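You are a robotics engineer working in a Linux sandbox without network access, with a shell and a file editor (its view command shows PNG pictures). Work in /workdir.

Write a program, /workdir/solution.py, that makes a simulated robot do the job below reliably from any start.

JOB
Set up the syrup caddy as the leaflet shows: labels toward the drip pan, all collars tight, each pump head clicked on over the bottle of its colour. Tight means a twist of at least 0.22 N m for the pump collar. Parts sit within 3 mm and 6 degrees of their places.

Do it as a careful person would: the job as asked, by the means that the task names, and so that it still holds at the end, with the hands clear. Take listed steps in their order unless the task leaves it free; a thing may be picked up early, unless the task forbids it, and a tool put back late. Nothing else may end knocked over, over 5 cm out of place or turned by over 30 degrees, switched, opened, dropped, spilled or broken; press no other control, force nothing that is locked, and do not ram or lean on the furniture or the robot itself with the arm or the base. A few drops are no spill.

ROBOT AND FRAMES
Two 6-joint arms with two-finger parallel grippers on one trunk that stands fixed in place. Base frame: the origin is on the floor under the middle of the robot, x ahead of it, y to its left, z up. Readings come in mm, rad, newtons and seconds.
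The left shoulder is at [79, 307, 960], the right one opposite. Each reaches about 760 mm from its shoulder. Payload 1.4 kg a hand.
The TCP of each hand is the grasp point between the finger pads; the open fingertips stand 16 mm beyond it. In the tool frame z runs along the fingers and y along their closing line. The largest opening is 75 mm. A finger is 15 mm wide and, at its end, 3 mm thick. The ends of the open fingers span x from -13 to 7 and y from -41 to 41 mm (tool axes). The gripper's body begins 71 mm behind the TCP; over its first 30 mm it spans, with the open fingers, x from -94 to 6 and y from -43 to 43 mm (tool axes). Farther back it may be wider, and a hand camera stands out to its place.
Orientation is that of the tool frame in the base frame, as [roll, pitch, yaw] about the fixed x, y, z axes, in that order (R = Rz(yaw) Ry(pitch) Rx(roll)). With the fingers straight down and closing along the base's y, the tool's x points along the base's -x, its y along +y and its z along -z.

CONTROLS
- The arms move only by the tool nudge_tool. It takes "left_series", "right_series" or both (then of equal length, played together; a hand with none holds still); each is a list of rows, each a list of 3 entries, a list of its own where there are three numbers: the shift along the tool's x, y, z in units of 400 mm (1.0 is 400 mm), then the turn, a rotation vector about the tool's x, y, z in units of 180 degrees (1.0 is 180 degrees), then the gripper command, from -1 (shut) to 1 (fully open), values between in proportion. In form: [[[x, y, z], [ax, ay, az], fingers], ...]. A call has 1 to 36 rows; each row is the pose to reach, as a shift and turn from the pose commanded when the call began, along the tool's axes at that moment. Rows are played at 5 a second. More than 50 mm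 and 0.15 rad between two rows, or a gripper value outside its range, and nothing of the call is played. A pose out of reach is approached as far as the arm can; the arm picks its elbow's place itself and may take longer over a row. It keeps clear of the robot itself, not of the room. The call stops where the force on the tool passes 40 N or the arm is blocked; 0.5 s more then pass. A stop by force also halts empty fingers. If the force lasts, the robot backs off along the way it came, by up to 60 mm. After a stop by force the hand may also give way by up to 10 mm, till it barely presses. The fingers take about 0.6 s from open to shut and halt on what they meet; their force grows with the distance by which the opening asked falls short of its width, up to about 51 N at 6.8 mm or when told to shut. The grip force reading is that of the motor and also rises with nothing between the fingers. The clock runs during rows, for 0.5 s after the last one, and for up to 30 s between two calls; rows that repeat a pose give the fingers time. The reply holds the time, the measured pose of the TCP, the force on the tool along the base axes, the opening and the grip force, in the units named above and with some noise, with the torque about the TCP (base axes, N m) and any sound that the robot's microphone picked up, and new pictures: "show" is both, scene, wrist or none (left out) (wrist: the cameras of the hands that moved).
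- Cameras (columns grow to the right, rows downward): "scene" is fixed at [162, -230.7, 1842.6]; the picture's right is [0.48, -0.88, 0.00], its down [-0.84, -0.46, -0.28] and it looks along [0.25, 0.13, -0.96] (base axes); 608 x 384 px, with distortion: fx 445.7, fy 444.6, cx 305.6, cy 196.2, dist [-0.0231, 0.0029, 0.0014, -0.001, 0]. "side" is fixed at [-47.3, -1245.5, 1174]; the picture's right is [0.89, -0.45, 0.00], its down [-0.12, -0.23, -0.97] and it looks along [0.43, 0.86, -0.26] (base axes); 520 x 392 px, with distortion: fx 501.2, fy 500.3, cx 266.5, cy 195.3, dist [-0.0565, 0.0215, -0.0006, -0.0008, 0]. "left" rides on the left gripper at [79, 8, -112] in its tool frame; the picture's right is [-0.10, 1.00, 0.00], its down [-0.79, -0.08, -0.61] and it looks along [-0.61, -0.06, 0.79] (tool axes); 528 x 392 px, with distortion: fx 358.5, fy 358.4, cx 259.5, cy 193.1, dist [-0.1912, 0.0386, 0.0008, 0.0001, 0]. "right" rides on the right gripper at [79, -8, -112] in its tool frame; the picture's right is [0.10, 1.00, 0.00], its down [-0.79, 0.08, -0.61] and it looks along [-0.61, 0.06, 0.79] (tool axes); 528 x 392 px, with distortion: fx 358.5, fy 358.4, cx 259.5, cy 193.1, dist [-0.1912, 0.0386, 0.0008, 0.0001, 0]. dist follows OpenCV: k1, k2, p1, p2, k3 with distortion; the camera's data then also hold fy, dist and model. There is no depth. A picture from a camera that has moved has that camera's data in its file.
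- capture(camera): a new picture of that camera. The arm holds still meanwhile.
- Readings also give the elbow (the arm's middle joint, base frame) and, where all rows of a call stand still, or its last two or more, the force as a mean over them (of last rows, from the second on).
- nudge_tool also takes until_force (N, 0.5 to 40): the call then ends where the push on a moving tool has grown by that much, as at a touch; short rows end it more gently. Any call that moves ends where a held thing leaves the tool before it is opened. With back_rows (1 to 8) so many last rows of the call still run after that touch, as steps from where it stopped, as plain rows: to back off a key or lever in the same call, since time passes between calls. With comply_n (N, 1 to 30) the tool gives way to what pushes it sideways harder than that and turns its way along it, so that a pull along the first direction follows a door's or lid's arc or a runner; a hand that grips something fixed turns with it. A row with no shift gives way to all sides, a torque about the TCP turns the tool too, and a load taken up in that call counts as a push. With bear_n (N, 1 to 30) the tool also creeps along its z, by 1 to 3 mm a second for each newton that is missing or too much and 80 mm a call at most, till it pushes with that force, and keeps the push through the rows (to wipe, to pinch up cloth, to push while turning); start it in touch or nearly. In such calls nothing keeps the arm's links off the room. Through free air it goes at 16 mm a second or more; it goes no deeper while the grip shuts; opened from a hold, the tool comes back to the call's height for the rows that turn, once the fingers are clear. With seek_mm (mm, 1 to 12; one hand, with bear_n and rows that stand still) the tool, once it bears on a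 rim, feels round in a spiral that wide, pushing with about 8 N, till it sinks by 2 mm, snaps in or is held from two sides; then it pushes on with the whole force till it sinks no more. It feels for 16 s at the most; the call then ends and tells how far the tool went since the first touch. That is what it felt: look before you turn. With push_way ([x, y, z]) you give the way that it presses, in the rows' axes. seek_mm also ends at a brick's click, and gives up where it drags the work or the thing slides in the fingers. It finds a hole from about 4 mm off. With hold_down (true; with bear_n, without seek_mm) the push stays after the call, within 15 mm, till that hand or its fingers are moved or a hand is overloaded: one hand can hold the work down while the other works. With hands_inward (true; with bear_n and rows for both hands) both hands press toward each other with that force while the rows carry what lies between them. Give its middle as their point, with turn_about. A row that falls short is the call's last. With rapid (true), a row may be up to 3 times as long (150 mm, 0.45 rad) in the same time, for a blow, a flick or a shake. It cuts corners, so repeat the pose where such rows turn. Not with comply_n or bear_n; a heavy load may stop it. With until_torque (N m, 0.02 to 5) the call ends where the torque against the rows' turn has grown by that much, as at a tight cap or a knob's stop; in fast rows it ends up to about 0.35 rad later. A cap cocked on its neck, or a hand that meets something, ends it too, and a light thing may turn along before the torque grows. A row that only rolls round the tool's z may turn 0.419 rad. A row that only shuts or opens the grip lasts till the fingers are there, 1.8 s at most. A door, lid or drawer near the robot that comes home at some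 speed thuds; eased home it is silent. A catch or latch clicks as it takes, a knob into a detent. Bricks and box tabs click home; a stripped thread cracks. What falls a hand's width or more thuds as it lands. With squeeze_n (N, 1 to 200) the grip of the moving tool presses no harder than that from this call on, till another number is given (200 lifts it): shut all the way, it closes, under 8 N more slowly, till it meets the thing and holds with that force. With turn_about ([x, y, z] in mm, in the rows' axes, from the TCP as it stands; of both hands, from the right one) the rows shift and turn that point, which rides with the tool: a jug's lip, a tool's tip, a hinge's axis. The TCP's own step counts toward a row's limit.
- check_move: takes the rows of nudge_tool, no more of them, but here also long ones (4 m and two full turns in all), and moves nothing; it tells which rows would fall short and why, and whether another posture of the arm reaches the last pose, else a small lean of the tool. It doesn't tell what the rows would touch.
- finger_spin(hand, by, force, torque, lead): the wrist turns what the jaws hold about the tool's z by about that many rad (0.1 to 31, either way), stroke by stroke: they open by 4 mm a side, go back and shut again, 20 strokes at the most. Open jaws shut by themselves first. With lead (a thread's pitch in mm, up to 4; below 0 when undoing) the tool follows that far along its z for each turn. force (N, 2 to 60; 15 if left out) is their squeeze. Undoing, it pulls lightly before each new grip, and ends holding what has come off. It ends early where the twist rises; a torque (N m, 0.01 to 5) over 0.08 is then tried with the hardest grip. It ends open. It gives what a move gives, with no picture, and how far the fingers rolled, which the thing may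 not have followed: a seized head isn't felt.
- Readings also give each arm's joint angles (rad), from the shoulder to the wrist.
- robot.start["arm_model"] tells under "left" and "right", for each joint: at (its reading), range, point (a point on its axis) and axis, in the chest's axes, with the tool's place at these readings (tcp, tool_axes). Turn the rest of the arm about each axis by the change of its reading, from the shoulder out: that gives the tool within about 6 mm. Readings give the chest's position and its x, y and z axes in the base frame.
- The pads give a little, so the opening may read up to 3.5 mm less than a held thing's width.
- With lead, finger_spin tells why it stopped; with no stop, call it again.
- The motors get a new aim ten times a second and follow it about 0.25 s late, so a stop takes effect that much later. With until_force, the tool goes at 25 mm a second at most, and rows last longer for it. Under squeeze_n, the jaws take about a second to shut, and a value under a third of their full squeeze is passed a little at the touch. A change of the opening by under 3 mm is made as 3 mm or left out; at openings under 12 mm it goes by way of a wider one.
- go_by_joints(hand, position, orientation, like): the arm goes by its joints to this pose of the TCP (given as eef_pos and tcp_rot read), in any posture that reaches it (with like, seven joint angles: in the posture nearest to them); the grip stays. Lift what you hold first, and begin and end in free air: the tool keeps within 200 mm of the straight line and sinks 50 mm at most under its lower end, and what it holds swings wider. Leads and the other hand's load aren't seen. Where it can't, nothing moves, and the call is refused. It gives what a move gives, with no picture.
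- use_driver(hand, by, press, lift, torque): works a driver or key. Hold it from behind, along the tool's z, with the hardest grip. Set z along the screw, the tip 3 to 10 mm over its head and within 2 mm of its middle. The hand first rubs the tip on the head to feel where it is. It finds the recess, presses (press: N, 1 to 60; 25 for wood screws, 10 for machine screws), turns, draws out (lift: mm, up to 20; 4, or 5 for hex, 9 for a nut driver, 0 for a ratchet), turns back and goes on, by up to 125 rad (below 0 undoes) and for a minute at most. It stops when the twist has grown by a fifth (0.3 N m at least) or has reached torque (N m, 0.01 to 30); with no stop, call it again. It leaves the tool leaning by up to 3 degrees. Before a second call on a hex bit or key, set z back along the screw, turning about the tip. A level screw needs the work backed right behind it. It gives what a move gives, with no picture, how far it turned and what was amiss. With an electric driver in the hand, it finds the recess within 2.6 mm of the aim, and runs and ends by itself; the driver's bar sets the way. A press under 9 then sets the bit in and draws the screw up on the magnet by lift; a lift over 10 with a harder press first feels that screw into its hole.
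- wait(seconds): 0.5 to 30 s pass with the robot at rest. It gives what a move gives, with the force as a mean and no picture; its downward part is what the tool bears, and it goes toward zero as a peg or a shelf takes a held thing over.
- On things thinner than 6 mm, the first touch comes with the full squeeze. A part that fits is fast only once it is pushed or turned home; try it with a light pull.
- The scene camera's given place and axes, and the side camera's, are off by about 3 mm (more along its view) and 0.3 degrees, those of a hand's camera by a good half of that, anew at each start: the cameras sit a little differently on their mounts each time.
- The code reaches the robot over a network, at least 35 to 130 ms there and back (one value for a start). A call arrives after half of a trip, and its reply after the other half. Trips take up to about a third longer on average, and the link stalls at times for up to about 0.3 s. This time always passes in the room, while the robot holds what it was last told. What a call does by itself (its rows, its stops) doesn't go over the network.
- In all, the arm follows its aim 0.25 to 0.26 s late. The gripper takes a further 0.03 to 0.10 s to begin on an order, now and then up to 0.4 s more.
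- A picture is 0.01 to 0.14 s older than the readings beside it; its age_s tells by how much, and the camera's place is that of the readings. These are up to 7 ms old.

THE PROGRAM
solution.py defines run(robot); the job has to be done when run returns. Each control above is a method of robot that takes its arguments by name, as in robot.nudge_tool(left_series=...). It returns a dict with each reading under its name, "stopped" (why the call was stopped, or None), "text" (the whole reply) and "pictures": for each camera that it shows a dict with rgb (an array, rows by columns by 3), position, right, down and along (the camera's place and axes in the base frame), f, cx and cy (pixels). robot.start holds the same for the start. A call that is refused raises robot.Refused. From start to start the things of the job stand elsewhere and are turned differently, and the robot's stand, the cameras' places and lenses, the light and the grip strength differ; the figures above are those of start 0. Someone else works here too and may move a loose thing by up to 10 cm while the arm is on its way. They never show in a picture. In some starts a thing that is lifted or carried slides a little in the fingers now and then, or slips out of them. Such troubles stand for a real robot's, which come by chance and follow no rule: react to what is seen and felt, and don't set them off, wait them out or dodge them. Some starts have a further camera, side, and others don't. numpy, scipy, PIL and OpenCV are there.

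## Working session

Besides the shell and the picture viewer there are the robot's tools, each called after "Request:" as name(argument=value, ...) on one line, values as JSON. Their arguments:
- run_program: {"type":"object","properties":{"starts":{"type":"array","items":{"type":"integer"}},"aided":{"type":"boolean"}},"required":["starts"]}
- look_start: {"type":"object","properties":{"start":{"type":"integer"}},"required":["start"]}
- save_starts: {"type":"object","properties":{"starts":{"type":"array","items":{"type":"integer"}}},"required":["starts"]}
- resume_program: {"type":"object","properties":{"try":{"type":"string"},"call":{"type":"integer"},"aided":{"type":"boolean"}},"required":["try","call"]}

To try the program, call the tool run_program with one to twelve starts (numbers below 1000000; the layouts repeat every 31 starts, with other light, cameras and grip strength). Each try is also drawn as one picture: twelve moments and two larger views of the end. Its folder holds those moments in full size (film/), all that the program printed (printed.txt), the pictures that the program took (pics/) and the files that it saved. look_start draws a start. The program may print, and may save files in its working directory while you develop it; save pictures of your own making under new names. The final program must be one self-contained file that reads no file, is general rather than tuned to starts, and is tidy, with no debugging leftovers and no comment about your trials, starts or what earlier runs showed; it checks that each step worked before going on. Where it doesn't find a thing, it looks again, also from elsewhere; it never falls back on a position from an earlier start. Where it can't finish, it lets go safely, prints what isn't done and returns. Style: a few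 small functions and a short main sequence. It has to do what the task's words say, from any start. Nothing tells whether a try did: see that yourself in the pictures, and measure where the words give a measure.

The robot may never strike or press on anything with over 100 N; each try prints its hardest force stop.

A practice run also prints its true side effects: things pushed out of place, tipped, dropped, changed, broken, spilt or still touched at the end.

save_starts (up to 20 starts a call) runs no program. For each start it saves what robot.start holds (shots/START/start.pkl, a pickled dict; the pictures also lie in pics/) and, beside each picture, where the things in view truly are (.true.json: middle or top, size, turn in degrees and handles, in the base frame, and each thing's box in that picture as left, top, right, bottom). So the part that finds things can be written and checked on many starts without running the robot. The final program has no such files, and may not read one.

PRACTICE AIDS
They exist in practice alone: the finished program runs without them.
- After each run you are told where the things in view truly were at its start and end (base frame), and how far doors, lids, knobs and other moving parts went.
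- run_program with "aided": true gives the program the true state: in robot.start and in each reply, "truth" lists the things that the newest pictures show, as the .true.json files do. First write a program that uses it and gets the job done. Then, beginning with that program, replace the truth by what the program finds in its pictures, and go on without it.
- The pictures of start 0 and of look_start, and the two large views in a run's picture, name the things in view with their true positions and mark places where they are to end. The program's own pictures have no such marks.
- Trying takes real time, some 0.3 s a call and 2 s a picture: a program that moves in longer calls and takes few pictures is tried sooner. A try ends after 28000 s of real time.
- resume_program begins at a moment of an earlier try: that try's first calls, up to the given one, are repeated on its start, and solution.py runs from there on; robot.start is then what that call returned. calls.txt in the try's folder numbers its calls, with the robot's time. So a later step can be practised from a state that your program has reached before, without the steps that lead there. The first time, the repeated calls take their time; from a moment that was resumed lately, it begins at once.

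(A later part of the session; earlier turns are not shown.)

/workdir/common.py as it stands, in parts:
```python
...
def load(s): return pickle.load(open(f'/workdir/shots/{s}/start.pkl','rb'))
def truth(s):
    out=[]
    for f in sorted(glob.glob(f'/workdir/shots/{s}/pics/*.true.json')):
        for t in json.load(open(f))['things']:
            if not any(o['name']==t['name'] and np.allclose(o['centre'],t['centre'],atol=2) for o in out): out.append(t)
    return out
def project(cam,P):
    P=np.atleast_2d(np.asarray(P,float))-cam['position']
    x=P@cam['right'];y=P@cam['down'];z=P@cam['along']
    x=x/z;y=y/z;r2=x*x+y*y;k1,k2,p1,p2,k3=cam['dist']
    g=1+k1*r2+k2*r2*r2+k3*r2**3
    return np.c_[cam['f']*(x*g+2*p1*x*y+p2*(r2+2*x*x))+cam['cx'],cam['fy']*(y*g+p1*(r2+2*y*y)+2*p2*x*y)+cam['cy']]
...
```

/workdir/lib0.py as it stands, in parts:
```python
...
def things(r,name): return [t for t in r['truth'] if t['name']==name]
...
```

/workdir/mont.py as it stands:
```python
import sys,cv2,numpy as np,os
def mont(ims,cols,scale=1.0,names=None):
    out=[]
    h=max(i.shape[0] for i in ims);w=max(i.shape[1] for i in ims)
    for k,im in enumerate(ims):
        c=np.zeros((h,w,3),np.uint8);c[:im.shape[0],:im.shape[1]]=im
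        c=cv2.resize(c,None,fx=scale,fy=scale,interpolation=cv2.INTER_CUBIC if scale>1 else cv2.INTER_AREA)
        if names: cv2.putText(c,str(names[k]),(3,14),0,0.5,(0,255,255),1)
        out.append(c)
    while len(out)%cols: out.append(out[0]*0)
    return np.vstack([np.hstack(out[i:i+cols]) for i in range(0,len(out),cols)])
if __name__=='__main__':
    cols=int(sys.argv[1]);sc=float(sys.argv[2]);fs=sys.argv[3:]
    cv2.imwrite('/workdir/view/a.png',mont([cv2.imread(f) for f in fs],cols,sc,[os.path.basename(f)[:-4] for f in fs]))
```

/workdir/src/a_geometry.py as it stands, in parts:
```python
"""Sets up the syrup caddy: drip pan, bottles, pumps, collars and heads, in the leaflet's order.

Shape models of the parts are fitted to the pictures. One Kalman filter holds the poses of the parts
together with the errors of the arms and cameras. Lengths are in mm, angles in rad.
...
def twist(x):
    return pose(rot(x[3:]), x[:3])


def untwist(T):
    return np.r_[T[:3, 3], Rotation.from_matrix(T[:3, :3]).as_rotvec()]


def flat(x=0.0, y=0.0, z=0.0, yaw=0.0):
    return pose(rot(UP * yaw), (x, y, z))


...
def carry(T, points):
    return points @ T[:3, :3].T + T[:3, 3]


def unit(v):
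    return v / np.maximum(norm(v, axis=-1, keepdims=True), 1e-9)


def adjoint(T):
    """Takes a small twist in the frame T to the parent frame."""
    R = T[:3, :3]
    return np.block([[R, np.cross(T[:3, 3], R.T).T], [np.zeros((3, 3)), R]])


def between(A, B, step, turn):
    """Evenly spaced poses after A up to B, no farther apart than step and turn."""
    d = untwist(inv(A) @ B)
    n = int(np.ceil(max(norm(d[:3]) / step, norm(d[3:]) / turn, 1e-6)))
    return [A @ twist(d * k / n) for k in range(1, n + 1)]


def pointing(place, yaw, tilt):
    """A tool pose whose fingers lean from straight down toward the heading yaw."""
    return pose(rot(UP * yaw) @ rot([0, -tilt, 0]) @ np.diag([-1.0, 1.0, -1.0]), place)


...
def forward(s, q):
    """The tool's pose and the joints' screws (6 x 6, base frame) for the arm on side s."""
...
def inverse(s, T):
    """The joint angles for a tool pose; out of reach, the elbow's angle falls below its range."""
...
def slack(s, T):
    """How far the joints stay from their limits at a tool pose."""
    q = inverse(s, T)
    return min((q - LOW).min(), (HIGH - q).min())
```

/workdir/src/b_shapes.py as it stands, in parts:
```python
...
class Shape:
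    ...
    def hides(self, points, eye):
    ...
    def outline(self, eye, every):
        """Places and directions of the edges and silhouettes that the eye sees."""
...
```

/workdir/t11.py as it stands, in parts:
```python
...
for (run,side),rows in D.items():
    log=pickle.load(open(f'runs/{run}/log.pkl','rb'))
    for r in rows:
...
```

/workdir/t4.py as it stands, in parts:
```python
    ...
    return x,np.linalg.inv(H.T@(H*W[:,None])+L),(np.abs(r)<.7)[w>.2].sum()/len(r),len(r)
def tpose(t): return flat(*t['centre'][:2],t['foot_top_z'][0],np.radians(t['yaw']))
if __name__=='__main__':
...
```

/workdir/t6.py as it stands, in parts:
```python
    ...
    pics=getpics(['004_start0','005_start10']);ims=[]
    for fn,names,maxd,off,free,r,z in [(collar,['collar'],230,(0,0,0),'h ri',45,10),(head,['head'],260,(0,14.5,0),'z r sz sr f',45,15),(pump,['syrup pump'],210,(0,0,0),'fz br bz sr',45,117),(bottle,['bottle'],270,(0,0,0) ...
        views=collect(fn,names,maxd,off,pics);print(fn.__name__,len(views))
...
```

```bash
cd /workdir && cat > src/c_belief.py <<'E'
# ---------------------------------------------------------------- what is known, and how well

class Belief:
    """A Kalman filter over slots of six numbers each."""

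    def __init__(self, slots=30):
        self.x, self.P = np.zeros(6 * slots), np.zeros((6 * slots, 6 * slots))
        self.free = [slice(6 * k, 6 * k + 6) for k in range(slots)]

    def slot(self, spread):
        slot = self.free.pop()
        self.fade(slot, spread, 0)
        return slot

    def fade(self, slot, spread, keep):
        """Keeps that share of what is known of a slot; the rest falls back to zero with that spread."""
        self.x[slot] *= keep
        self.P[slot] *= keep
        self.P[:, slot] *= keep
        self.loosen(slot, np.multiply(spread, np.sqrt(1 - keep ** 2)))

    def loosen(self, slot, spread):
        self.P[slot, slot] += np.diag(np.square(spread))

    def update(self, G, info, pull):
        """Takes in a measurement of G x, given by its information matrix and vector."""
        PG = self.P @ G.T
        gain = PG @ inv(np.eye(6) + info @ G @ PG)
        self.x += gain @ pull
        self.P -= gain @ info @ PG.T
        self.P = (self.P + self.P.T) / 2


def spread(place, height, lean, yaw):
    return np.array([place, place, height, lean, lean, yaw])


class Frame:
    """A frame whose pose on its parent (or in the base frame) is estimated."""

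    def __init__(self, belief, T, doubt, parent=None):
        self.belief, self.slot, self.guess, self.parent = belief, belief.slot(doubt), T, parent

    def put(self, T, doubt, parent=None):
        self.guess, self.parent = T, parent
        self.belief.fade(self.slot, doubt, 0)

    def local(self):
        return self.guess @ twist(self.belief.x[self.slot])

    def pose(self):
        return self.parent.pose() @ self.local() if self.parent else self.local()

    def jacobian(self):
        J = self.parent.jacobian() if self.parent else np.zeros((6, len(self.belief.x)))
        J[:, self.slot] += adjoint(self.pose())
        return J


class Thing(Frame):
    def __init__(self, belief, kind, colour, T, doubt, parent=None):
        super().__init__(belief, T, doubt, parent)
        self.kind, self.colour, self.shape = kind, colour, SHAPES[kind]
        self.name = f"{colour} {kind}" if colour else kind


# ---------------------------------------------------------------- measuring in pictures

FINGER = np.array([[7, 0, 16], [7, 3, 16], [-5, 0, 16], [-5, 3, 16], [7, 0, -62], [7, 26, -50], [7, 25, -70],
                   [-52, 0, -34], [-52, 14, -34], [-62, 0, -62]], float)


def sample(image, uv):
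    uv = uv.astype(np.float32)
    return cv2.remap(image, uv[..., 0], uv[..., 1], cv2.INTER_LINEAR, borderMode=cv2.BORDER_REPLICATE)


def blur(image, sigma):
    return cv2.GaussianBlur(image, (0, 0), sigma)


def camera_pose(data):
    return pose(Rotation.from_matrix(np.c_[data["right"], data["down"], data["along"]]).as_matrix(), data["position"])


class Picture:
    def __init__(self, data, camera, opening=None):
        """A picture from the camera's frame; a hand's picture has the fingers in it at that opening."""
        self.data, self.camera = data, camera
        self.light = blur((data["rgb"].astype(np.float32) / 255 + 0.01) ** 2.2, 0.7)
        self.gain = 26 / (blur(self.light.mean(2), 4) + 0.006) ** 0.7
        self.clear = np.zeros(self.gain.shape, np.uint8)
        self.clear[3:-3, 3:-3] = 1
        if opening is not None:
            self.mask_fingers(opening)
        gx, gy = (cv2.Sobel(self.light, -1, k, 1 - k) * self.gain[..., None] / 8 for k in (1, 0))
        xx, xy, yy = (blur((a * b).sum(2), 0.6) for a, b in ((gx, gx), (gx, gy), (gy, gy)))
        self.grain = np.dstack([xx - yy, 2 * xy]) * (self.clear / (xx + yy + 2.5))[..., None]

    def mask_fingers(self, opening):
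        hand = np.zeros_like(self.clear)
        hand[int(self.data["cy"] + 105):] = 1
        for s in (-1, 1):
            uv = self.pixels(carry(inv(self.camera.local()), (FINGER + [0, opening / 2, 0]) * [1, s, 1]))
            cv2.fillConvexPoly(hand, cv2.convexHull(uv.astype(np.int32)), 1)
        self.clear[cv2.dilate(hand, np.ones((11, 11))) > 0] = 0

    def pixels(self, points):
        """Where points, given in the camera's frame, show."""
        d = self.data
        k1, k2, p1, p2, k3 = d["dist"]
        depth = np.maximum(points[..., 2], 1.0)
        x, y = points[..., 0] / depth, points[..., 1] / depth
        r = np.minimum(x * x + y * y, 1.6)
        g = 1 + r * (k1 + r * (k2 + r * k3))
        return np.stack([d["f"] * (x * g + 2 * p1 * x * y + p2 * (r + 2 * x * x)) + d["cx"],
                         d["fy"] * (y * g + p1 * (r + 2 * y * y) + 2 * p2 * x * y) + d["cy"]], -1)

    def read(self, image, uv):
        """The nearest pixels' values; outside the picture, those of its border."""
        h, w = self.clear.shape
        return image[np.clip(uv[..., 1] + 0.5, 0, h - 1).astype(int), np.clip(uv[..., 0] + 0.5, 0, w - 1).astype(int)]

    def shows(self, T, points, others):
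        """Which points of the frame T lie in the picture with nothing else before them."""
        seen = self.read(self.clear, self.pixels(carry(T, points))) > 0
        for shape, place in others:
            back = inv(place)
            seen[seen] = ~shape.hides(carry(back @ T, points[seen]), back[:3, 3])
        return seen

    def trace(self, shape, T, others, gap=2.0):
        """The shape's visible outline at the pose T in the camera's frame, about every gap pixels."""
        every = max(1, int(gap * norm(carry(T, shape.middle)) / self.data["f"] + 0.5))
        points, ways = shape.outline(inv(T)[:3, 3], every)
        seen = self.shows(T, points, others)
        points, ways = points[seen], ways[seen]
        uv = self.pixels(carry(T, points))
        along = unit(self.pixels(carry(T, points + 0.2 * ways)) - uv)
        flow = np.stack([(self.pixels(carry(T @ twist(d), points)) - uv) / d.sum()
                         for d in np.diag(spread(0.1, 0.1, 1e-3, 1e-3))], -1)
        return uv, along[:, ::-1] * [-1, 1], flow, seen.mean() if len(seen) else 0

    def agreement(self, grain, uv, across):
        """From 0 for clutter toward 1 where the picture's edges run as the outline does."""
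        g = self.read(grain, uv)
        return (g[..., 0] @ (across[:, 0] ** 2 - across[:, 1] ** 2) + g[..., 1] @ (2 * across.prod(1))) / len(across)

    def nearest_edges(self, uv, across, reach):
        """For each outline point, the offset of the likeliest edge across it and a weight."""
        s = np.arange(-reach - 1, reach + 1.01, 0.5)
        path = uv[:, None] + across[:, None] * s[:, None]
        along = across[:, None, ::-1] * [-1, 1]
        v = sum(sample(self.light, path + k * along) for k in (-1, 0, 1)) / 3
        g = norm(v[:, 2:] - v[:, :-2], axis=2) * self.read(self.gain, uv)[:, None]
        a, b, c = g[:, :-2], g[:, 1:-1], g[:, 2:]
        score = ((b >= a) & (b > c) & (b > 1.2)) * np.sqrt(b) * np.exp(-(s[2:-2] / reach) ** 2)
        best = np.arange(len(uv)), score.argmax(1)
        a, b, c = a[best], b[best], c[best]
        return s[2:-2][best[1]] + 0.25 * (a - c) / np.minimum(a - 2 * b + c, -1e-6), (score[best] > 0) * b / (b + 4)


def search(picture, uv, across, flow, prior):
    """The twist, within the prior's doubt, that lays the outline best on the picture's edges."""
    every = 1 + len(uv) // 130
    uv, across, flow = uv[::every], across[::every], flow[::every]
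    motion = np.einsum("nai,naj->ij", flow, flow) / len(uv)
    doubt = np.sqrt(np.trace(motion @ prior))
    rng, stiff, best = np.random.default_rng(0), inv(prior), np.zeros((1, 6))
    for size, count, sigma, keep in ((1e3, int(min(300 + 30 * doubt ** 2, 12000)), min(doubt / 2, 2.5), 30),
                                     (2.0, 1500, 1.2, 8), (0.8, 400, 0.5, 1)):
        root = np.linalg.cholesky(inv(stiff / 1.7 + motion / size ** 2))
        tries = np.vstack([best, best[rng.integers(len(best), size=count)] + rng.normal(size=(count, 6)) @ root.T])
        moved = uv + (tries @ flow.reshape(-1, 6).T).reshape(len(tries), -1, 2)
        score = picture.agreement(blur(picture.grain, max(sigma, 0.5)), moved, across)
        best = tries[np.argsort(0.004 * ((tries @ stiff) * tries).sum(1) - score)[:keep]]
    return best[0]


def fit(picture, shape, T, prior, others=()):
    """Fits a shape near the pose T (camera's frame); gives the twist, its information and the agreement."""
    uv, across, flow, _ = picture.trace(shape, T, others)
    if len(uv) < 14:
        return None
    x, stiff = search(picture, uv, across, flow, prior), inv(prior)
    for reach in (3, 2, 1.5):
        uv, across, flow, share = picture.trace(shape, T @ twist(x), others)
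        if len(uv) < 14:
            return None
        offset, weight = picture.nearest_edges(uv, across, reach)
        H = np.einsum("na,nai->ni", across, flow)
        offset = offset + H @ x
        for _ in range(5):
            w = weight / (1 + ((offset - H @ x) * 3 / reach) ** 2) ** 2 / (0.5 + len(uv) / 300)
            info, pull = H.T @ (H * w[:, None]), H.T @ (w * offset)
            x = np.linalg.solve(info + stiff, pull)
    quality = picture.agreement(picture.grain, uv + across * (H @ x - offset + offset.mean() * 0)[:, None] * 0, across)
    return x, info, pull, quality, share


def measure(picture, thing, things, least=0.3):
    """Corrects the belief by what the picture shows of a thing. Gives the agreement, None if out of view."""
    belief, back, T = thing.belief, inv(picture.camera.pose()), thing.pose()
    G = adjoint(inv(T)) @ (thing.jacobian() - picture.camera.jacobian())
    floor = np.diag(spread(0.15, 0.15, 0.002, 0.002) ** 2)
    others = [(t.shape, back @ t.pose()) for t in things if t is not thing]
    found = fit(picture, thing.shape, back @ T, G @ belief.P @ G.T + floor, others)
    if found is None or found[4] < 0.3:
        return None
    _, info, pull, quality, _ = found
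    if quality > least:
        soften = inv(np.eye(6) + info @ floor)
        belief.update(G, soften @ info, soften @ pull)
    return quality


E
sed -i 's/    quality = picture.agreement(picture.grain, uv + across.*/    quality = picture.agreement(picture.grain, uv, across)/' src/c_belief.py
cat > src/d_arm.py <<'E'
# ---------------------------------------------------------------- an arm

STIFFNESS = np.array([80, 80, 80, 10, 10, 10]) * 1000.0
FRICTION = np.array([5, 13, 11, 8, 9, 7]) / 1000
BACKLASH = np.array([3.6, 0.8, 0.3, 0.2, 1.3, 1.2]) / 1000
WOBBLE = np.array([1.5, 1.2, 1.2, 2, 2, 2]) / 1000


class Interrupted(Exception):
    """The robot stopped a move before its end."""


class Arm:
    """Moves one arm by true poses: the readings are corrected by the estimated errors of its joints."""

    def __init__(self, robot, side, belief):
        self.robot, self.side, self.s, self.belief = robot, side, SIDES[side], belief
        self.foot = Frame(belief, flat(60, 300 * self.s, 920), spread(3, 3, 0.007, 0.004))
        self.zero = belief.slot([0.012, 0.012, 0.012, 0.05, 0.04, 0.05])
        self.wobble = belief.slot(WOBBLE)
        self.q, self.play, self.grip, self.held = None, np.zeros(6), 1.0, None
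        self.note(robot.start)
        self.command, self.bias = self.reading, np.zeros(6)
        mount = inv(self.reading) @ camera_pose(robot.start["pictures"][side])
        self.camera = Frame(belief, mount, spread(1.5, 3, 0.0025, 0.0025), self)

    def note(self, reply):
        self.reply, self.opening = reply, reply[f"{self.side}_width"]
        turn = Rotation.from_euler("xyz", reply[f"{self.side}_tcp_rot"]).as_matrix()
        self.reading = pose(turn, reply[f"{self.side}_eef_pos"])
        q = inverse(self.s, self.reading)
        if self.q is not None:
            self.play = np.clip(self.play - (q - self.q), -BACKLASH, BACKLASH)
            moved = np.abs(q - self.q)
            self.belief.fade(self.wobble, WOBBLE, np.exp(-moved.max() / 0.3 - 0.15 * min(moved.max() / 0.005, 1)))
        self.q = q

    def error(self, q):
        """What the joints' true angles have over their readings."""
        sag = [0, 0.003 * (0.6 + np.sin(q[1])), 0.005, 0, 0, 0]
        return self.belief.x[self.zero] + self.belief.x[self.wobble] + sag

    def mounting(self):
        return self.foot.pose() @ inv(self.foot.guess)

    def pose(self):
        return self.mounting() @ forward(self.s, self.q + self.play + self.error(self.q))[0]

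    def jacobian(self):
        J, screws = self.foot.jacobian(), forward(self.s, self.q + self.error(self.q))[1]
        J[:, self.zero] = J[:, self.wobble] = screws
        return J

    def angles(self, T):
        """The readings that the joints have at a true pose."""
        q = inverse(self.s, inv(self.mounting()) @ T)
        return q - self.error(q)

    def picture(self):
        data = self.robot.capture(camera=self.side)["pictures"][self.side]
        return Picture(data, self.camera, self.opening)

    def send(self, poses, grip=None, **options):
        """Plays commanded poses, as the robot reckons them."""
        self.grip = self.grip if grip is None else grip
        path = [self.command]
        for T in poses:
            path += between(path[-1], T, 48, 0.145)
        for k in range(1, len(path), 36):
            steps = [untwist(inv(self.command) @ T) for T in path[k:k + 36]]
            rows = [[list(d[:3] / 400), list(d[3:] / np.pi), float(self.grip)] for d in steps]
            self.note(self.robot.nudge_tool(**{f"{self.side}_series": rows}, **options))
            self.command = path[k:k + 36][-1]
            if self.reply["stopped"]:
                why = self.reply["stopped"]
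                self.resume()
                raise Interrupted(why)

    def resume(self):
        """Makes the pose that the arm has reached the commanded one."""
        self.command = self.reading
        angles = Rotation.from_matrix(self.command[:3, :3]).as_euler("xyz")
        self.note(self.robot.go_by_joints(hand=self.side, position=list(self.command[:3, 3]), orientation=list(angles)))

    def aim(self, T, extra=0.0):
        return forward(self.s, self.angles(T) + self.bias + extra)[0]


E
cat > dbg.py <<'E'
import pickle,os
LOG=[]
def tpose(t):
    T=flat(*t['centre'][:2],t['foot_top_z'][0],np.radians(t['yaw']))
    return T@flat(0,14.5,0) if 'head' in t['name'] else T
KINDS={'syrup caddy':'caddy','steel drip pan':'pan','syrup bottle':'bottle','syrup pump':'pump','pump collar':'collar','pump head':'head','rack':'rack'}
def kind_of(t):
    for k,v in KINDS.items():
        if t['name'].endswith(k): return v,(t['name'].split()[0] if v in('bottle','head') else None)
    return None,None
def overlay(pic,things,k=1,quals=None):
    im=cv2.resize(np.ascontiguousarray(pic.data['rgb'][...,::-1]),None,fx=k,fy=k,interpolation=cv2.INTER_CUBIC)
    im[cv2.resize(pic.clear,None,fx=k,fy=k,interpolation=cv2.INTER_NEAREST)==0]//=2
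    back=inv(pic.camera.pose())
    for t in things:
        uv=pic.trace(t.shape,back@t.pose(),[(o.shape,back@o.pose()) for o in things if o is not t],3)[0]
        for u,v in uv: cv2.circle(im,(int((u+.5)*k),int((v+.5)*k)),0,(0,255,0),-1)
        if len(uv) and quals and quals.get(t) is not None: cv2.putText(im,'%.2f'%quals[t],tuple(int(a) for a in uv.mean(0)*k),0,.4,(0,255,255),1)
    return im
E
cat > load.py <<'E'
import glob,sys
for f in sorted(glob.glob('/workdir/src/*.py')): exec(compile(open(f).read(),f,'exec'))
exec(open('/workdir/dbg.py').read())
from mont import mont
import common
np.set_printoptions(precision=2,suppress=True,linewidth=190)
E
cat > t12.py <<'E'
from load import *
import time
run=sys.argv[1];s=int(run.split('start')[1]);log=pickle.load(open(f'runs/{run}/log.pkl','rb'))
class R: start=common.load(s)
B=Belief();arms={k:Arm(R,k,B) for k in SIDES};things=[];rng=np.random.default_rng(0);true={}
for t in common.truth(s):
    k,c=kind_of(t)
    if k: things.append(Thing(B,k,c,tpose(t)@twist(rng.normal(size=6)*[3,3,0,0,0,.02]),spread(4,.3,.002,.04)));true[things[-1]]=tpose(t)
order=list(SHAPES);things.sort(key=lambda t:order.index(t.kind));ims=[];Q={}
for i,e in enumerate(log):
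    A=arms[e['side']]
    if e['tag']!='snap': A.note(e['reply']);continue
    if e['side'] not in e['reply']['pictures']: continue
    t0=time.time();p=Picture(e['reply']['pictures'][A.side],A.camera,A.opening);q={t:measure(p,t,things) for t in things}
    for t in things:
        if q[t] is not None: Q.setdefault(t.kind,[]).append(q[t])
    if i<30 or 135<i<160: print(i,'%.2f'%(time.time()-t0),{t.name:round(float(v),2) for t,v in q.items() if v is not None},(B.x[A.zero]*1000).round());ims.append(overlay(p,things,1,q))
for t in things: print(t.name,untwist(inv(true[t])@t.pose()))
for k,v in Q.items(): print(k,len(v),np.percentile(v,[5,25,50,75]))
cv2.imwrite('view/a.png',mont(ims[:3]+ims[5:8],3))
E
time python3 t12.py 009_start27
```

```text
8 0.32 {'caddy': 0.7, 'pan': 0.75, 'blue bottle': 0.66, 'rack': 0.45, 'pump': 0.42, 'collar': 0.89, 'red head': 0.81} [-21.   9.  -7.  74.   6. -81.]
13 0.25 {'caddy': 0.71, 'pan': 0.66, 'blue bottle': 0.67, 'rack': 0.52, 'pump': 0.76, 'collar': 0.83, 'yellow head': 0.66, 'red head': 0.75, 'blue head': 0.71} [-14.  13. -11.  82.  16. -60.]
18 0.27 {'caddy': 0.73, 'pan': 0.74, 'yellow bottle': 0.72, 'red bottle': 0.65, 'blue bottle': 0.67, 'rack': 0.46, 'collar': 0.69, 'yellow head': 0.62, 'red head': 0.73, 'blue head': 0.75} [-15.  12. -14.  86.  16. -66.]
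23 0.30 {'caddy': 0.66, 'pan': 0.76, 'yellow bottle': 0.72, 'blue bottle': 0.5, 'rack': 0.3, 'pump': 0.44, 'collar': 0.74, 'yellow head': 0.61, 'red head': 0.68, 'blue head': 0.68} [-13.   1.  -2.  90.  16. -61.]
28 0.25 {'caddy': 0.77, 'pan': 0.55, 'yellow bottle': 0.74, 'red bottle': 0.84, 'blue bottle': 0.52, 'collar': 0.8, 'yellow head': 0.62, 'red head': 0.73, 'blue head': 0.72} [-11.  -2.  -8.  97.  14. -58.]
140 0.35 {'caddy': 0.63, 'pan': 0.75, 'yellow bottle': 0.68, 'red bottle': 0.56, 'blue bottle': 0.64, 'rack': 0.55, 'pump': 0.35, 'collar': 0.75, 'yellow head': 0.56, 'red head': 0.81, 'blue head': 0.75} [-4. -3. -3. 18. -7. 13.]
145 0.28 {'caddy': 0.62, 'pan': 0.74, 'red bottle': 0.58, 'rack': 0.56, 'pump': 0.43, 'collar': 0.83, 'red head': 0.79, 'blue head': 0.76} [-3.  4. -6. 15. -6. 12.]
150 0.24 {'caddy': 0.69, 'pan': 0.73, 'yellow bottle': 0.77, 'red bottle': 0.62, 'blue bottle': 0.82, 'yellow head': 0.59, 'red head': 0.74, 'blue head': 0.76} [-3.  3. -2. 13. -7. 17.]
155 0.20 {'caddy': 0.74, 'pan': 0.75, 'blue bottle': 0.75, 'collar': 0.82, 'yellow head': 0.79, 'red head': 0.8} [ -2.   1.  -1.  13. -11.  18.]
caddy [ 0.88 -3.03  0.05 -0.   -0.   -0.01]
pan [10.15  2.75 -0.5   0.    0.    0.  ]
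yellow bottle [-0.31  0.81  0.41  0.    0.   -0.01]
red bottle [ 0.7  -0.16  0.15 -0.   -0.   -0.01]
blue bottle [-1.18  0.29  0.02 -0.   -0.   -0.01]
rack [-5.78  2.39  0.39 -0.    0.    0.03]
pump [ 0.3  -3.91 -0.02  0.    0.   -0.01]
pump [ 0.61 -3.96  0.01  0.   -0.    0.  ]
pump [ 1.15 -3.93  0.12  0.    0.    0.03]
collar [ 0.5   1.51  0.05 -0.    0.    0.01]
collar [-1.39  0.35  0.1  -0.   -0.   -0.  ]
collar [0.36 0.93 0.09 0.   0.   0.01]
yellow head [ 2.02 -0.8  -0.18 -0.    0.   -0.02]
red head [-0.91 -0.68 -0.18  0.    0.   -0.  ]
blue head [-0.46 -0.61 -0.46  0.    0.    0.  ]
caddy 55 [0.64 0.7  0.72 0.74]
pan 50 [0.62 0.7  0.75 0.79]
bottle 84 [0.47 0.6  0.66 0.72]
rack 26 [0.33 0.37 0.46 0.52]
pump 38 [0.31 0.43 0.54 0.64]
collar 53 [0.57 0.79 0.82 0.87]
head 117 [0.6  0.68 0.74 0.78]
real	0m14.314s
user	0m28.011s
sys	0m0.116s
```

View /workdir/view/a.png

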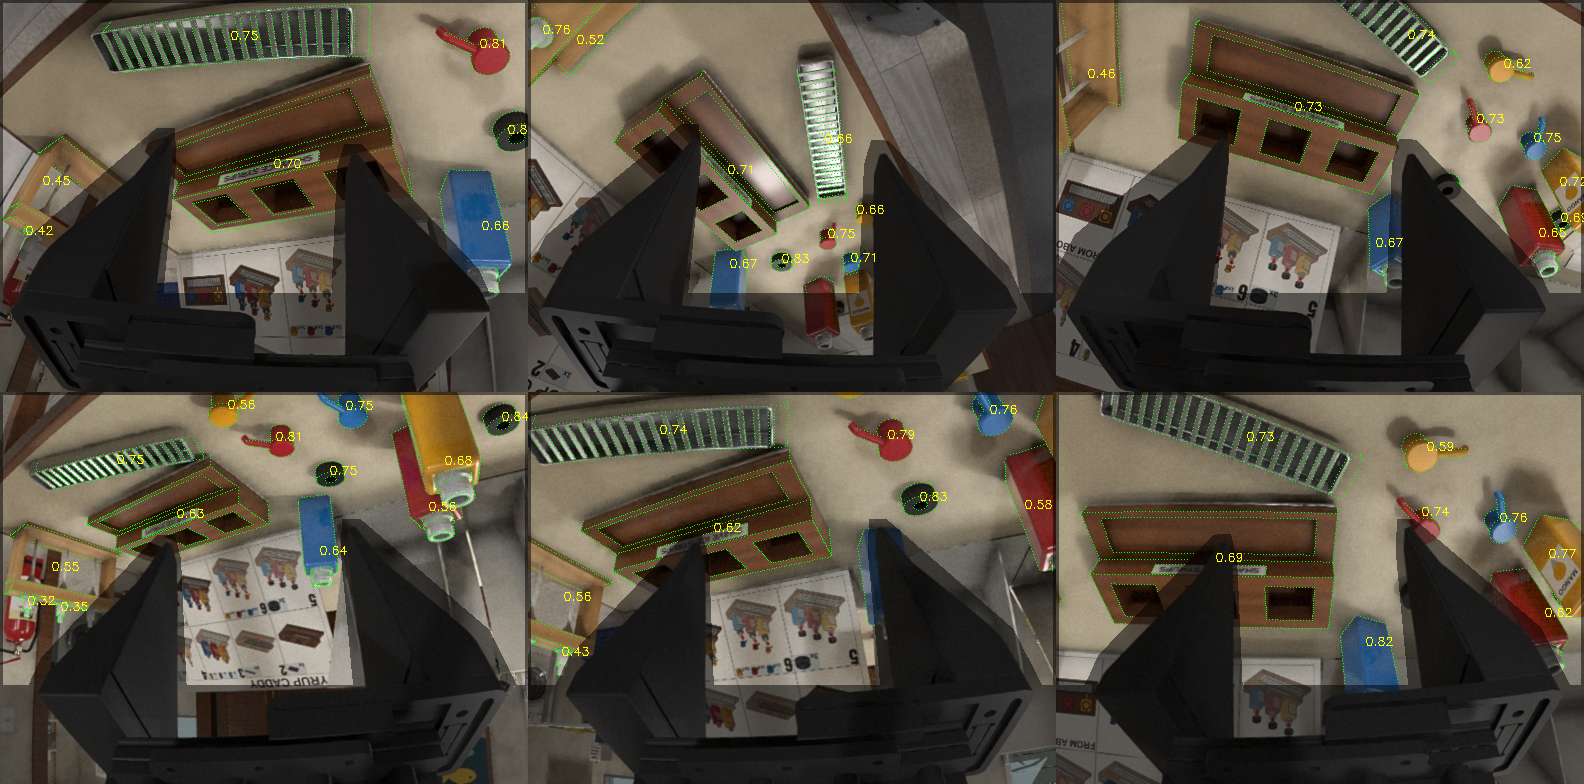

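```bash
cd /workdir && cat > mk.sh <<'E'
#!/bin/bash
# ./mk.sh eN.py : experiment build;  ./mk.sh : final build
if [ -n "$1" ]; then cat src/[a-y]*.py dbg.py $1 > solution.py; else cat src/*.py > solution.py; fi
python3 -m py_compile solution.py && wc -l solution.py
E
cat > e5.py <<'E'
def run(robot):
    B=Belief();A=Arm(robot,'right',B);A.resume();rng=np.random.default_rng(3);out=[]
    alt=lambda a:np.array(a)*(-1)**np.arange(len(a))
    V={'A':alt([1.2,1,.8,.6,.4,.2,0]),'B':np.repeat(alt([1.2,1,.8,.6,.4,.2,0]),2),'C':alt(np.r_[np.linspace(1.8,.3,13),0]),'D':np.repeat(alt(np.r_[np.linspace(1.5,.3,11),0]),2),'E':alt(np.r_[np.linspace(1.0,.3,9),0])}
    try:
      A.send([pointing((300,-300,1030),0,0)])
      for k in range(30):
        while True:
            T=pointing((rng.uniform(350,480),rng.uniform(-330,-100),rng.uniform(950,1020)),rng.uniform(-.3,.7),rng.uniform(0,.6))
            if slack(-1,T)>.1: break
        v='ABCDE'[k%5];A.bias*=0;A.send([A.aim(T)]);errs=[A.angles(T)-A.q]
        for it in range(4):
            A.send([A.aim(T,FRICTION*a) for a in V[v]]);errs.append(A.angles(T)-A.q);A.bias+=errs[-1]*(1 if it==0 else .7)
        out.append((v,A.q,np.array(errs)))
    finally: pickle.dump(out,open('log.pkl','wb'))
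E
./mk.sh e5.py
```

```text
567 solution.py
```

Request:
run_program(starts=[9])

```text
start 9: the program ran to its end; ended at 437 s after 152 calls; force stops 0; side effects: none; picture: runs/010_start9/film.png
truly, at the start (base frame, mm): syrup caddy middle [452.0, -131.0, 761.0], turned -99.0 degrees; yellow syrup bottle middle [552.0, 50.0, 803.0], turned -26.0 degrees; syrup pump middle [383.0, -374.0, 819.0], turned -88.0 degrees; red syrup bottle middle [527.0, 262.0, 803.0], turned -74.0 degrees; syrup pump middle [443.0, -373.0, 819.0], turned -88.0 degrees; blue syrup bottle middle [554.0, 159.0, 803.0], turned -146.0 degrees; syrup pump middle [503.0, -371.0, 819.0], turned -88.0 degrees; steel drip pan middle [313.0, -164.0, 749.0], turned -94.0 degrees; pump collar middle [295.0, 221.0, 748.0], turned 93.0 degrees; yellow pump head middle [411.0, 72.0, 752.0], turned 128.0 degrees; pump collar middle [405.0, 167.0, 748.0], turned -90.0 degrees; red pump head middle [314.0, 86.0, 752.0], turned -76.0 degrees; pump collar middle [457.0, 272.0, 748.0], turned -147.0 degrees; blue pump head middle [368.0, 227.0, 752.0], turned 71.0 degrees; pump rack middle [443.0, -373.0, 796.0], turned 2.0 degrees; white welcome box lid flap middle [445.0, 359.0, 741.0], turned to 0.0 degrees (shut 90.0, open 0.0)
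truly, at the end (base frame, mm): syrup caddy middle [452.0, -131.0, 761.0], turned -99.0 degrees; yellow syrup bottle middle [552.0, 50.0, 803.0], turned -26.0 degrees; syrup pump middle [383.0, -374.0, 819.0], turned -88.0 degrees; red syrup bottle middle [527.0, 262.0, 803.0], turned -74.0 degrees; syrup pump middle [443.0, -373.0, 819.0], turned -88.0 degrees; blue syrup bottle middle [554.0, 159.0, 803.0], turned -146.0 degrees; syrup pump middle [503.0, -371.0, 819.0], turned -88.0 degrees; steel drip pan middle [313.0, -164.0, 749.0], turned -94.0 degrees; pump collar middle [295.0, 221.0, 748.0], turned 93.0 degrees; yellow pump head middle [411.0, 72.0, 752.0], turned 128.0 degrees; pump collar middle [405.0, 167.0, 748.0], turned -90.0 degrees; red pump head middle [314.0, 86.0, 752.0], turned -76.0 degrees; pump collar middle [457.0, 272.0, 748.0], turned -147.0 degrees; blue pump head middle [368.0, 227.0, 752.0], turned 71.0 degrees; pump rack middle [443.0, -373.0, 796.0], turned 2.0 degrees; syrup caddy leaflet middle [704.0, -225.0, 873.0], turned -90.0 degrees
truly, parts that move: white welcome box lid flap turns from 90 (shut) to 0 (open) degrees: 0 at the start, 0 to 0 on the way, 0 at the end
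```

```bash
cd /workdir && python3 - <<'E'
from load import *
o=pickle.load(open('runs/010_start9/log.pkl','rb'))
for v in 'ABCDE':
    e=np.array([x[2] for x in o if x[0]==v])*1000
    print(v)
    for it in range(5): print('  ',it,'mean',e[:,it].mean(0).round(1),'rms',np.sqrt((e[:,it]**2).mean(0)).round(1))
E
```

```text
A
   0 mean [ 0.7 -3.7 -0.5  1.6 -4.3 -5.1] rms [ 2.5 14.1 12.4  6.1  7.7  7.1]
   1 mean [-0.2 -2.7 -2.6 -1.1 -0.7 -1.6] rms [1.8 5.3 3.7 2.4 3.9 2.5]
   2 mean [ 0.4 -1.5  1.7  0.6 -0.   0.9] rms [0.8 2.9 3.1 2.7 3.1 1.6]
   3 mean [ 0.1 -0.1 -0.1  1.1  0.4  0.2] rms [1.4 3.3 2.7 2.2 2.6 2.2]
   4 mean [-1.7 -1.4  0.6 -1.2 -1.6 -0.9] rms [2.1 2.8 2.1 1.8 2.1 2.9]
B
   0 mean [ 1.5  8.8 -6.8  1.1 -3.4 -3.7] rms [ 5.   9.4 10.   8.1  8.3  5.9]
   1 mean [-0.8 -5.7  1.1 -1.2 -0.7 -1.9] rms [1.1 6.4 3.1 2.4 2.  2.2]
   2 mean [-0.3 -2.3 -0.4 -1.8 -0.2  0.2] rms [0.9 3.5 4.  2.4 1.2 1.7]
   3 mean [ 0.3  1.1 -0.6  2.6  1.2  0.7] rms [1.1 2.5 3.1 3.9 2.5 1.3]
   4 mean [-0.2  0.5  1.7 -2.6 -0.8  0.9] rms [1.5 1.2 3.  4.  1.7 1.1]
C
   0 mean [ 2.8 -2.5  2.7 -3.3  8.5  5.3] rms [ 3.7 13.  12.2 12.3 10.2  5.6]
   1 mean [-1.  -4.6  1.4 -2.8 -1.4 -2.2] rms [2.  4.8 3.1 3.3 1.9 2.9]
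   2 mean [ 0.5  1.  -0.5  0.3  1.6  0.9] rms [1.4 2.6 4.6 3.6 2.6 2.3]
   3 mean [ 0.   1.5 -1.9  1.2 -0.   1.7] rms [1.1 3.7 4.1 2.1 1.9 3.2]
   4 mean [-0.2 -2.6  1.9 -0.4 -0.6 -0.8] rms [0.9 3.1 3.2 3.1 1.5 2.3]
D
   0 mean [-0.5  5.4 -7.3  0.5 -7.1 -2.1] rms [ 2.8 14.  14.4 10.5 10.   5.5]
   1 mean [-1.  -4.5  1.7 -1.6 -0.7 -0.5] rms [1.2 4.7 3.3 3.  1.4 1.5]
   2 mean [ 0.3  1.7 -2.3  0.8 -0.6 -0.2] rms [0.8 3.6 4.4 2.2 1.4 2.7]
   3 mean [ 0.6 -1.6  4.3 -1.2  1.1  0.3] rms [1.7 3.6 5.2 2.5 1.2 2.3]
   4 mean [-0.1 -2.1  0.1 -0.7 -0.1 -0.3] rms [1.1 2.6 4.5 3.4 0.9 2.3]
E
   0 mean [-0.3 -2.1  5.5 -5.7  5.9  1.8] rms [ 4.7 15.3  9.   8.7  8.7  5.3]
   1 mean [-0.2 -2.4  1.3 -1.2  2.3  0.9] rms [1.4 4.5 4.9 2.4 2.4 1.4]
   2 mean [-1.1 -0.3 -0.7  1.  -1.8 -2.2] rms [2.8 2.2 7.4 3.6 2.5 2.7]
   3 mean [-0.5 -0.3 -1.4 -1.1 -1.7 -1.9] rms [1.6 2.  2.7 4.2 1.8 2.2]
   4 mean [ 0.   0.6  0.2 -0.2 -1.4  0.5] rms [1.7 2.1 3.  2.2 2.1 2.5]
```

```bash
cd /workdir && python3 - <<'E'
from load import *
o=pickle.load(open('runs/010_start9/log.pkl','rb'))
for v in 'ABCDE':
    E=[]
    for x in o:
        if x[0]!=v: continue
        T=forward(-1,x[1])[0]
        e=np.array([np.r_[(forward(-1,x[1]+d)[0]-T)[:3,3],untwist(forward(-1,x[1]+d)[0]@inv(T))[3:]*1000] for d in x[2]]);E.append(e)
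        if v=='B': print(x[1]);print(np.c_[x[2]*1000,e].round(1))
    e=np.array(E);print(v,np.sqrt((e**2).mean(0)).round(1).tolist())
E
```

```text
A [[2.9, 2.0, 2.3, 5.2, 9.6, 8.4], [0.8, 0.7, 2.0, 3.0, 7.4, 2.0], [0.9, 0.8, 0.6, 2.9, 3.3, 2.2], [0.4, 0.6, 0.7, 2.3, 3.0, 1.8], [0.5, 0.6, 0.8, 1.9, 3.4, 3.0]]
[ 0.24  0.43  1.36  1.28  1.56 -0.19]
[[  0.2   9.5  -3.1 -15.3   3.2  -4.7   4.5   0.5  -2.9  -1.3  -9.5   4.7]
 [ -2.   -4.6  -1.8  -3.5  -2.1  -2.    1.3  -0.1   1.9   4.3  -9.2   0.1]
 [ -0.2  -3.    2.1  -0.1  -0.3  -0.2  -0.4  -0.1   0.5   0.5  -1.    0.1]
 [  0.8  -1.2   3.2   1.6   2.    2.6  -1.1  -0.2  -0.3  -2.7   3.1  -2. ]
 [  2.4  -0.7   0.4  -0.8  -0.1   2.3  -0.1   1.    0.1   0.5  -1.    0.1]]
[ 0.01  0.3   1.39  1.35  1.5  -0.62]
[[ -7.3   4.7   3.5  -2.4 -11.1 -10.1   0.2  -1.   -2.5   9.9   5.1   3.8]
 [ -0.1  -3.   -1.4  -0.9  -0.3  -0.2   0.4   0.    1.3   0.4  -5.4   0.1]
 [  0.3  -3.2   5.8  -4.2  -0.4  -2.   -0.3   0.1  -0.4   0.2  -1.8   2.3]
 [  1.6   0.9  -6.5   8.6   3.4   0.9  -0.7   0.    1.4  -3.4   3.    0.3]
 [ -1.6   0.    3.   -6.5  -1.3   0.2   0.9  -0.3  -0.8   1.4  -3.4  -1.7]]
[ 0.3   0.32  1.43  1.26  1.57 -0.02]
[[ 0.3  7.4 -6.6  4.5 -9.3 -7.   0.2  1.4 -0.8  6.4  7.5  8.4]
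 [-1.4 -6.7  5.3 -4.3 -0.8 -3.7 -0.2 -0.6  0.8  2.  -5.4  2.4]
 [-0.4 -2.  -5.6 -0.2  1.9  2.2  1.3  0.   2.   0.8 -7.9 -2.9]
 [-0.4  3.9 -1.9  3.3 -0.   1.2 -0.2 -0.2 -0.8 -1.4  5.1 -1.6]
 [ 0.5  2.6  3.3 -0.7 -1.4  0.2 -0.6  0.2 -1.7 -0.2  5.5  0.5]]
[ 0.13  0.22  1.54  0.99  1.48 -0.22]
[[  6.8   8.1  -8.    8.2  10.1   4.8  -0.1   1.1  -1.   -8.6   7.6  -1.4]
 [ -1.  -11.4   3.8   0.9   3.1  -1.9  -1.3  -1.2   2.9  -2.7  -7.2  -0.5]
 [ -0.1   3.1  -3.8  -2.6  -2.    1.4   1.5   0.5   0.2   2.8  -2.9  -0.6]
 [ -0.8   3.6  -0.1   0.4  -2.6   0.1   0.    0.1  -1.3   1.9   4.3   0.1]
 [ -0.    0.6  -3.    0.   -2.1   0.5   0.6   0.4   0.7   2.4  -2.    0.4]]
[ 0.37  0.38  1.29  0.97  1.5  -0.13]
[[  6.4  14.8 -21.1   5.3  -6.8  -2.4   2.    4.9   0.2   5.    0.6  11.7]
 [  0.1  -5.1  -1.8   1.2  -2.5  -2.3  -0.3   0.3   2.6   3.1  -5.1   3.3]
 [  0.6  -5.6   2.2  -2.7   0.6   1.7  -0.2   0.2   1.8   2.4  -5.5  -1.1]
 [ -0.9   1.4   0.9   1.6   0.8  -1.2  -0.3  -0.7  -1.   -2.6   3.2  -0.1]
 [ -1.9   0.3   4.2  -7.2  -2.2   1.    0.9  -0.1  -0.9   3.2  -1.6  -1.7]]
[ 0.01  0.23  1.58  1.18  1.57 -0.03]
[[ 2.4  8.4 -5.2  6.3 -6.6 -2.8 -0.2  1.7 -1.2  6.   9.7  6.1]
 [-0.2 -3.7  2.8 -0.5 -1.6 -1.3 -0.6  0.1  0.5  1.4 -1.5  1.4]
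 [-1.9 -3.3 -3.2 -1.1 -0.9 -2.1  1.  -0.6  1.8  0.7 -7.5  0.2]
 [ 1.4 -2.3  0.6  0.   3.8  0.3 -0.2 -0.2  0.6 -3.7 -1.7  0.6]
 [-0.8  0.4  2.6 -0.6  2.   1.  -0.5 -0.6 -0.7 -1.9  2.4 -2.1]]
B [[2.0, 2.3, 1.7, 6.8, 7.3, 6.9], [0.8, 0.5, 1.9, 2.6, 6.1, 1.8], [0.9, 0.3, 1.3, 1.6, 5.2, 1.6], [0.6, 0.3, 1.0, 2.7, 3.6, 1.1], [0.7, 0.5, 0.9, 1.9, 3.0, 1.3]]
C [[2.5, 1.7, 1.4, 6.6, 10.7, 5.9], [0.7, 0.8, 1.7, 2.6, 6.6, 2.2], [1.1, 0.9, 1.9, 2.9, 5.3, 1.6], [1.0, 0.4, 1.0, 1.4, 4.7, 3.2], [0.6, 0.3, 0.9, 1.8, 3.2, 2.5]]
D [[2.0, 1.9, 1.9, 9.0, 8.9, 6.5], [0.5, 0.5, 1.4, 2.5, 4.6, 1.4], [0.9, 0.6, 1.4, 2.4, 5.2, 2.8], [1.0, 0.7, 1.8, 2.2, 5.3, 1.6], [0.9, 0.7, 1.5, 2.1, 5.7, 1.2]]
E [[2.9, 1.9, 3.9, 9.0, 11.7, 7.0], [0.9, 0.7, 1.3, 2.2, 4.2, 3.0], [1.0, 0.8, 1.5, 1.6, 2.8, 3.1], [0.9, 0.8, 0.9, 2.5, 3.5, 2.9], [0.7, 0.4, 1.0, 1.6, 3.0, 1.9]]
```

```bash
cd /workdir && python3 - <<'E'
from load import *
import collections
for s in range(31):
    tr=common.truth(s);c=[t for t in tr if t['name']=='syrup caddy'][0]
    L=[t for t in tr if kind_of(t)[0] is None and t['size'][2]>8]
    print(s,c['centre'][:2],c['yaw'],[(t['name'][:28],[int(v) for v in t['centre']],[int(v) for v in t['size']],int(t['yaw'])) for t in L][:3])
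E
```

```text
Traceback (most recent call last):
  File "<stdin>", line 5, in <module>
KeyError: 'size'
```

```bash
cd /workdir && python3 - <<'E'
from load import *
for s in range(31):
    tr=common.truth(s);c=[t for t in tr if t['name']=='syrup caddy'][0]
    L=[t for t in tr if kind_of(t)[0] is None and t.get('size',[0,0,0])[2]>8]
    print(s,c['centre'][:2],c['yaw'],[(t['name'][:22],[int(v) for v in t['centre']],[int(v) for v in t['size']],int(t['yaw'])) for t in L][:2])
E
python3 mont.py 4 0.65 $(for s in 1 3 5 7 10 11 12 17 20 21 26 29; do echo shots/$s/pics/*scene.png; done)
```

```text
0 [529.0, -218.0] -92.0 []
1 [574.0, -161.0] 103.0 []
2 [544.0, -139.0] -87.0 []
3 [531.0, -17.0] -75.0 []
4 [499.0, -119.0] -101.0 []
5 [556.0, -90.0] -100.0 []
6 [514.0, -160.0] -90.0 []
7 [545.0, -38.0] -84.0 []
8 [500.0, -273.0] -94.0 []
9 [452.0, -131.0] -99.0 []
10 [539.0, 25.0] -95.0 []
11 [617.0, -65.0] -89.0 []
12 [546.0, -84.0] -85.0 []
13 [539.0, -152.0] 74.0 []
14 [588.0, -128.0] -77.0 []
15 [596.0, -144.0] -77.0 []
16 [547.0, -265.0] -83.0 []
17 [518.0, -167.0] -94.0 []
18 [555.0, -110.0] -91.0 []
19 [543.0, -116.0] -95.0 []
20 [623.0, -13.0] -92.0 []
21 [555.0, -87.0] 85.0 []
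22 [561.0, -66.0] -92.0 []
23 [549.0, -180.0] -102.0 []
24 [482.0, -229.0] -94.0 []
25 [609.0, -210.0] -91.0 []
26 [560.0, 64.0] -101.0 []
27 [481.0, -83.0] -90.0 []
28 [452.0, -165.0] -101.0 []
29 [544.0, -73.0] 97.0 []
30 [474.0, -371.0] -78.0 []
```

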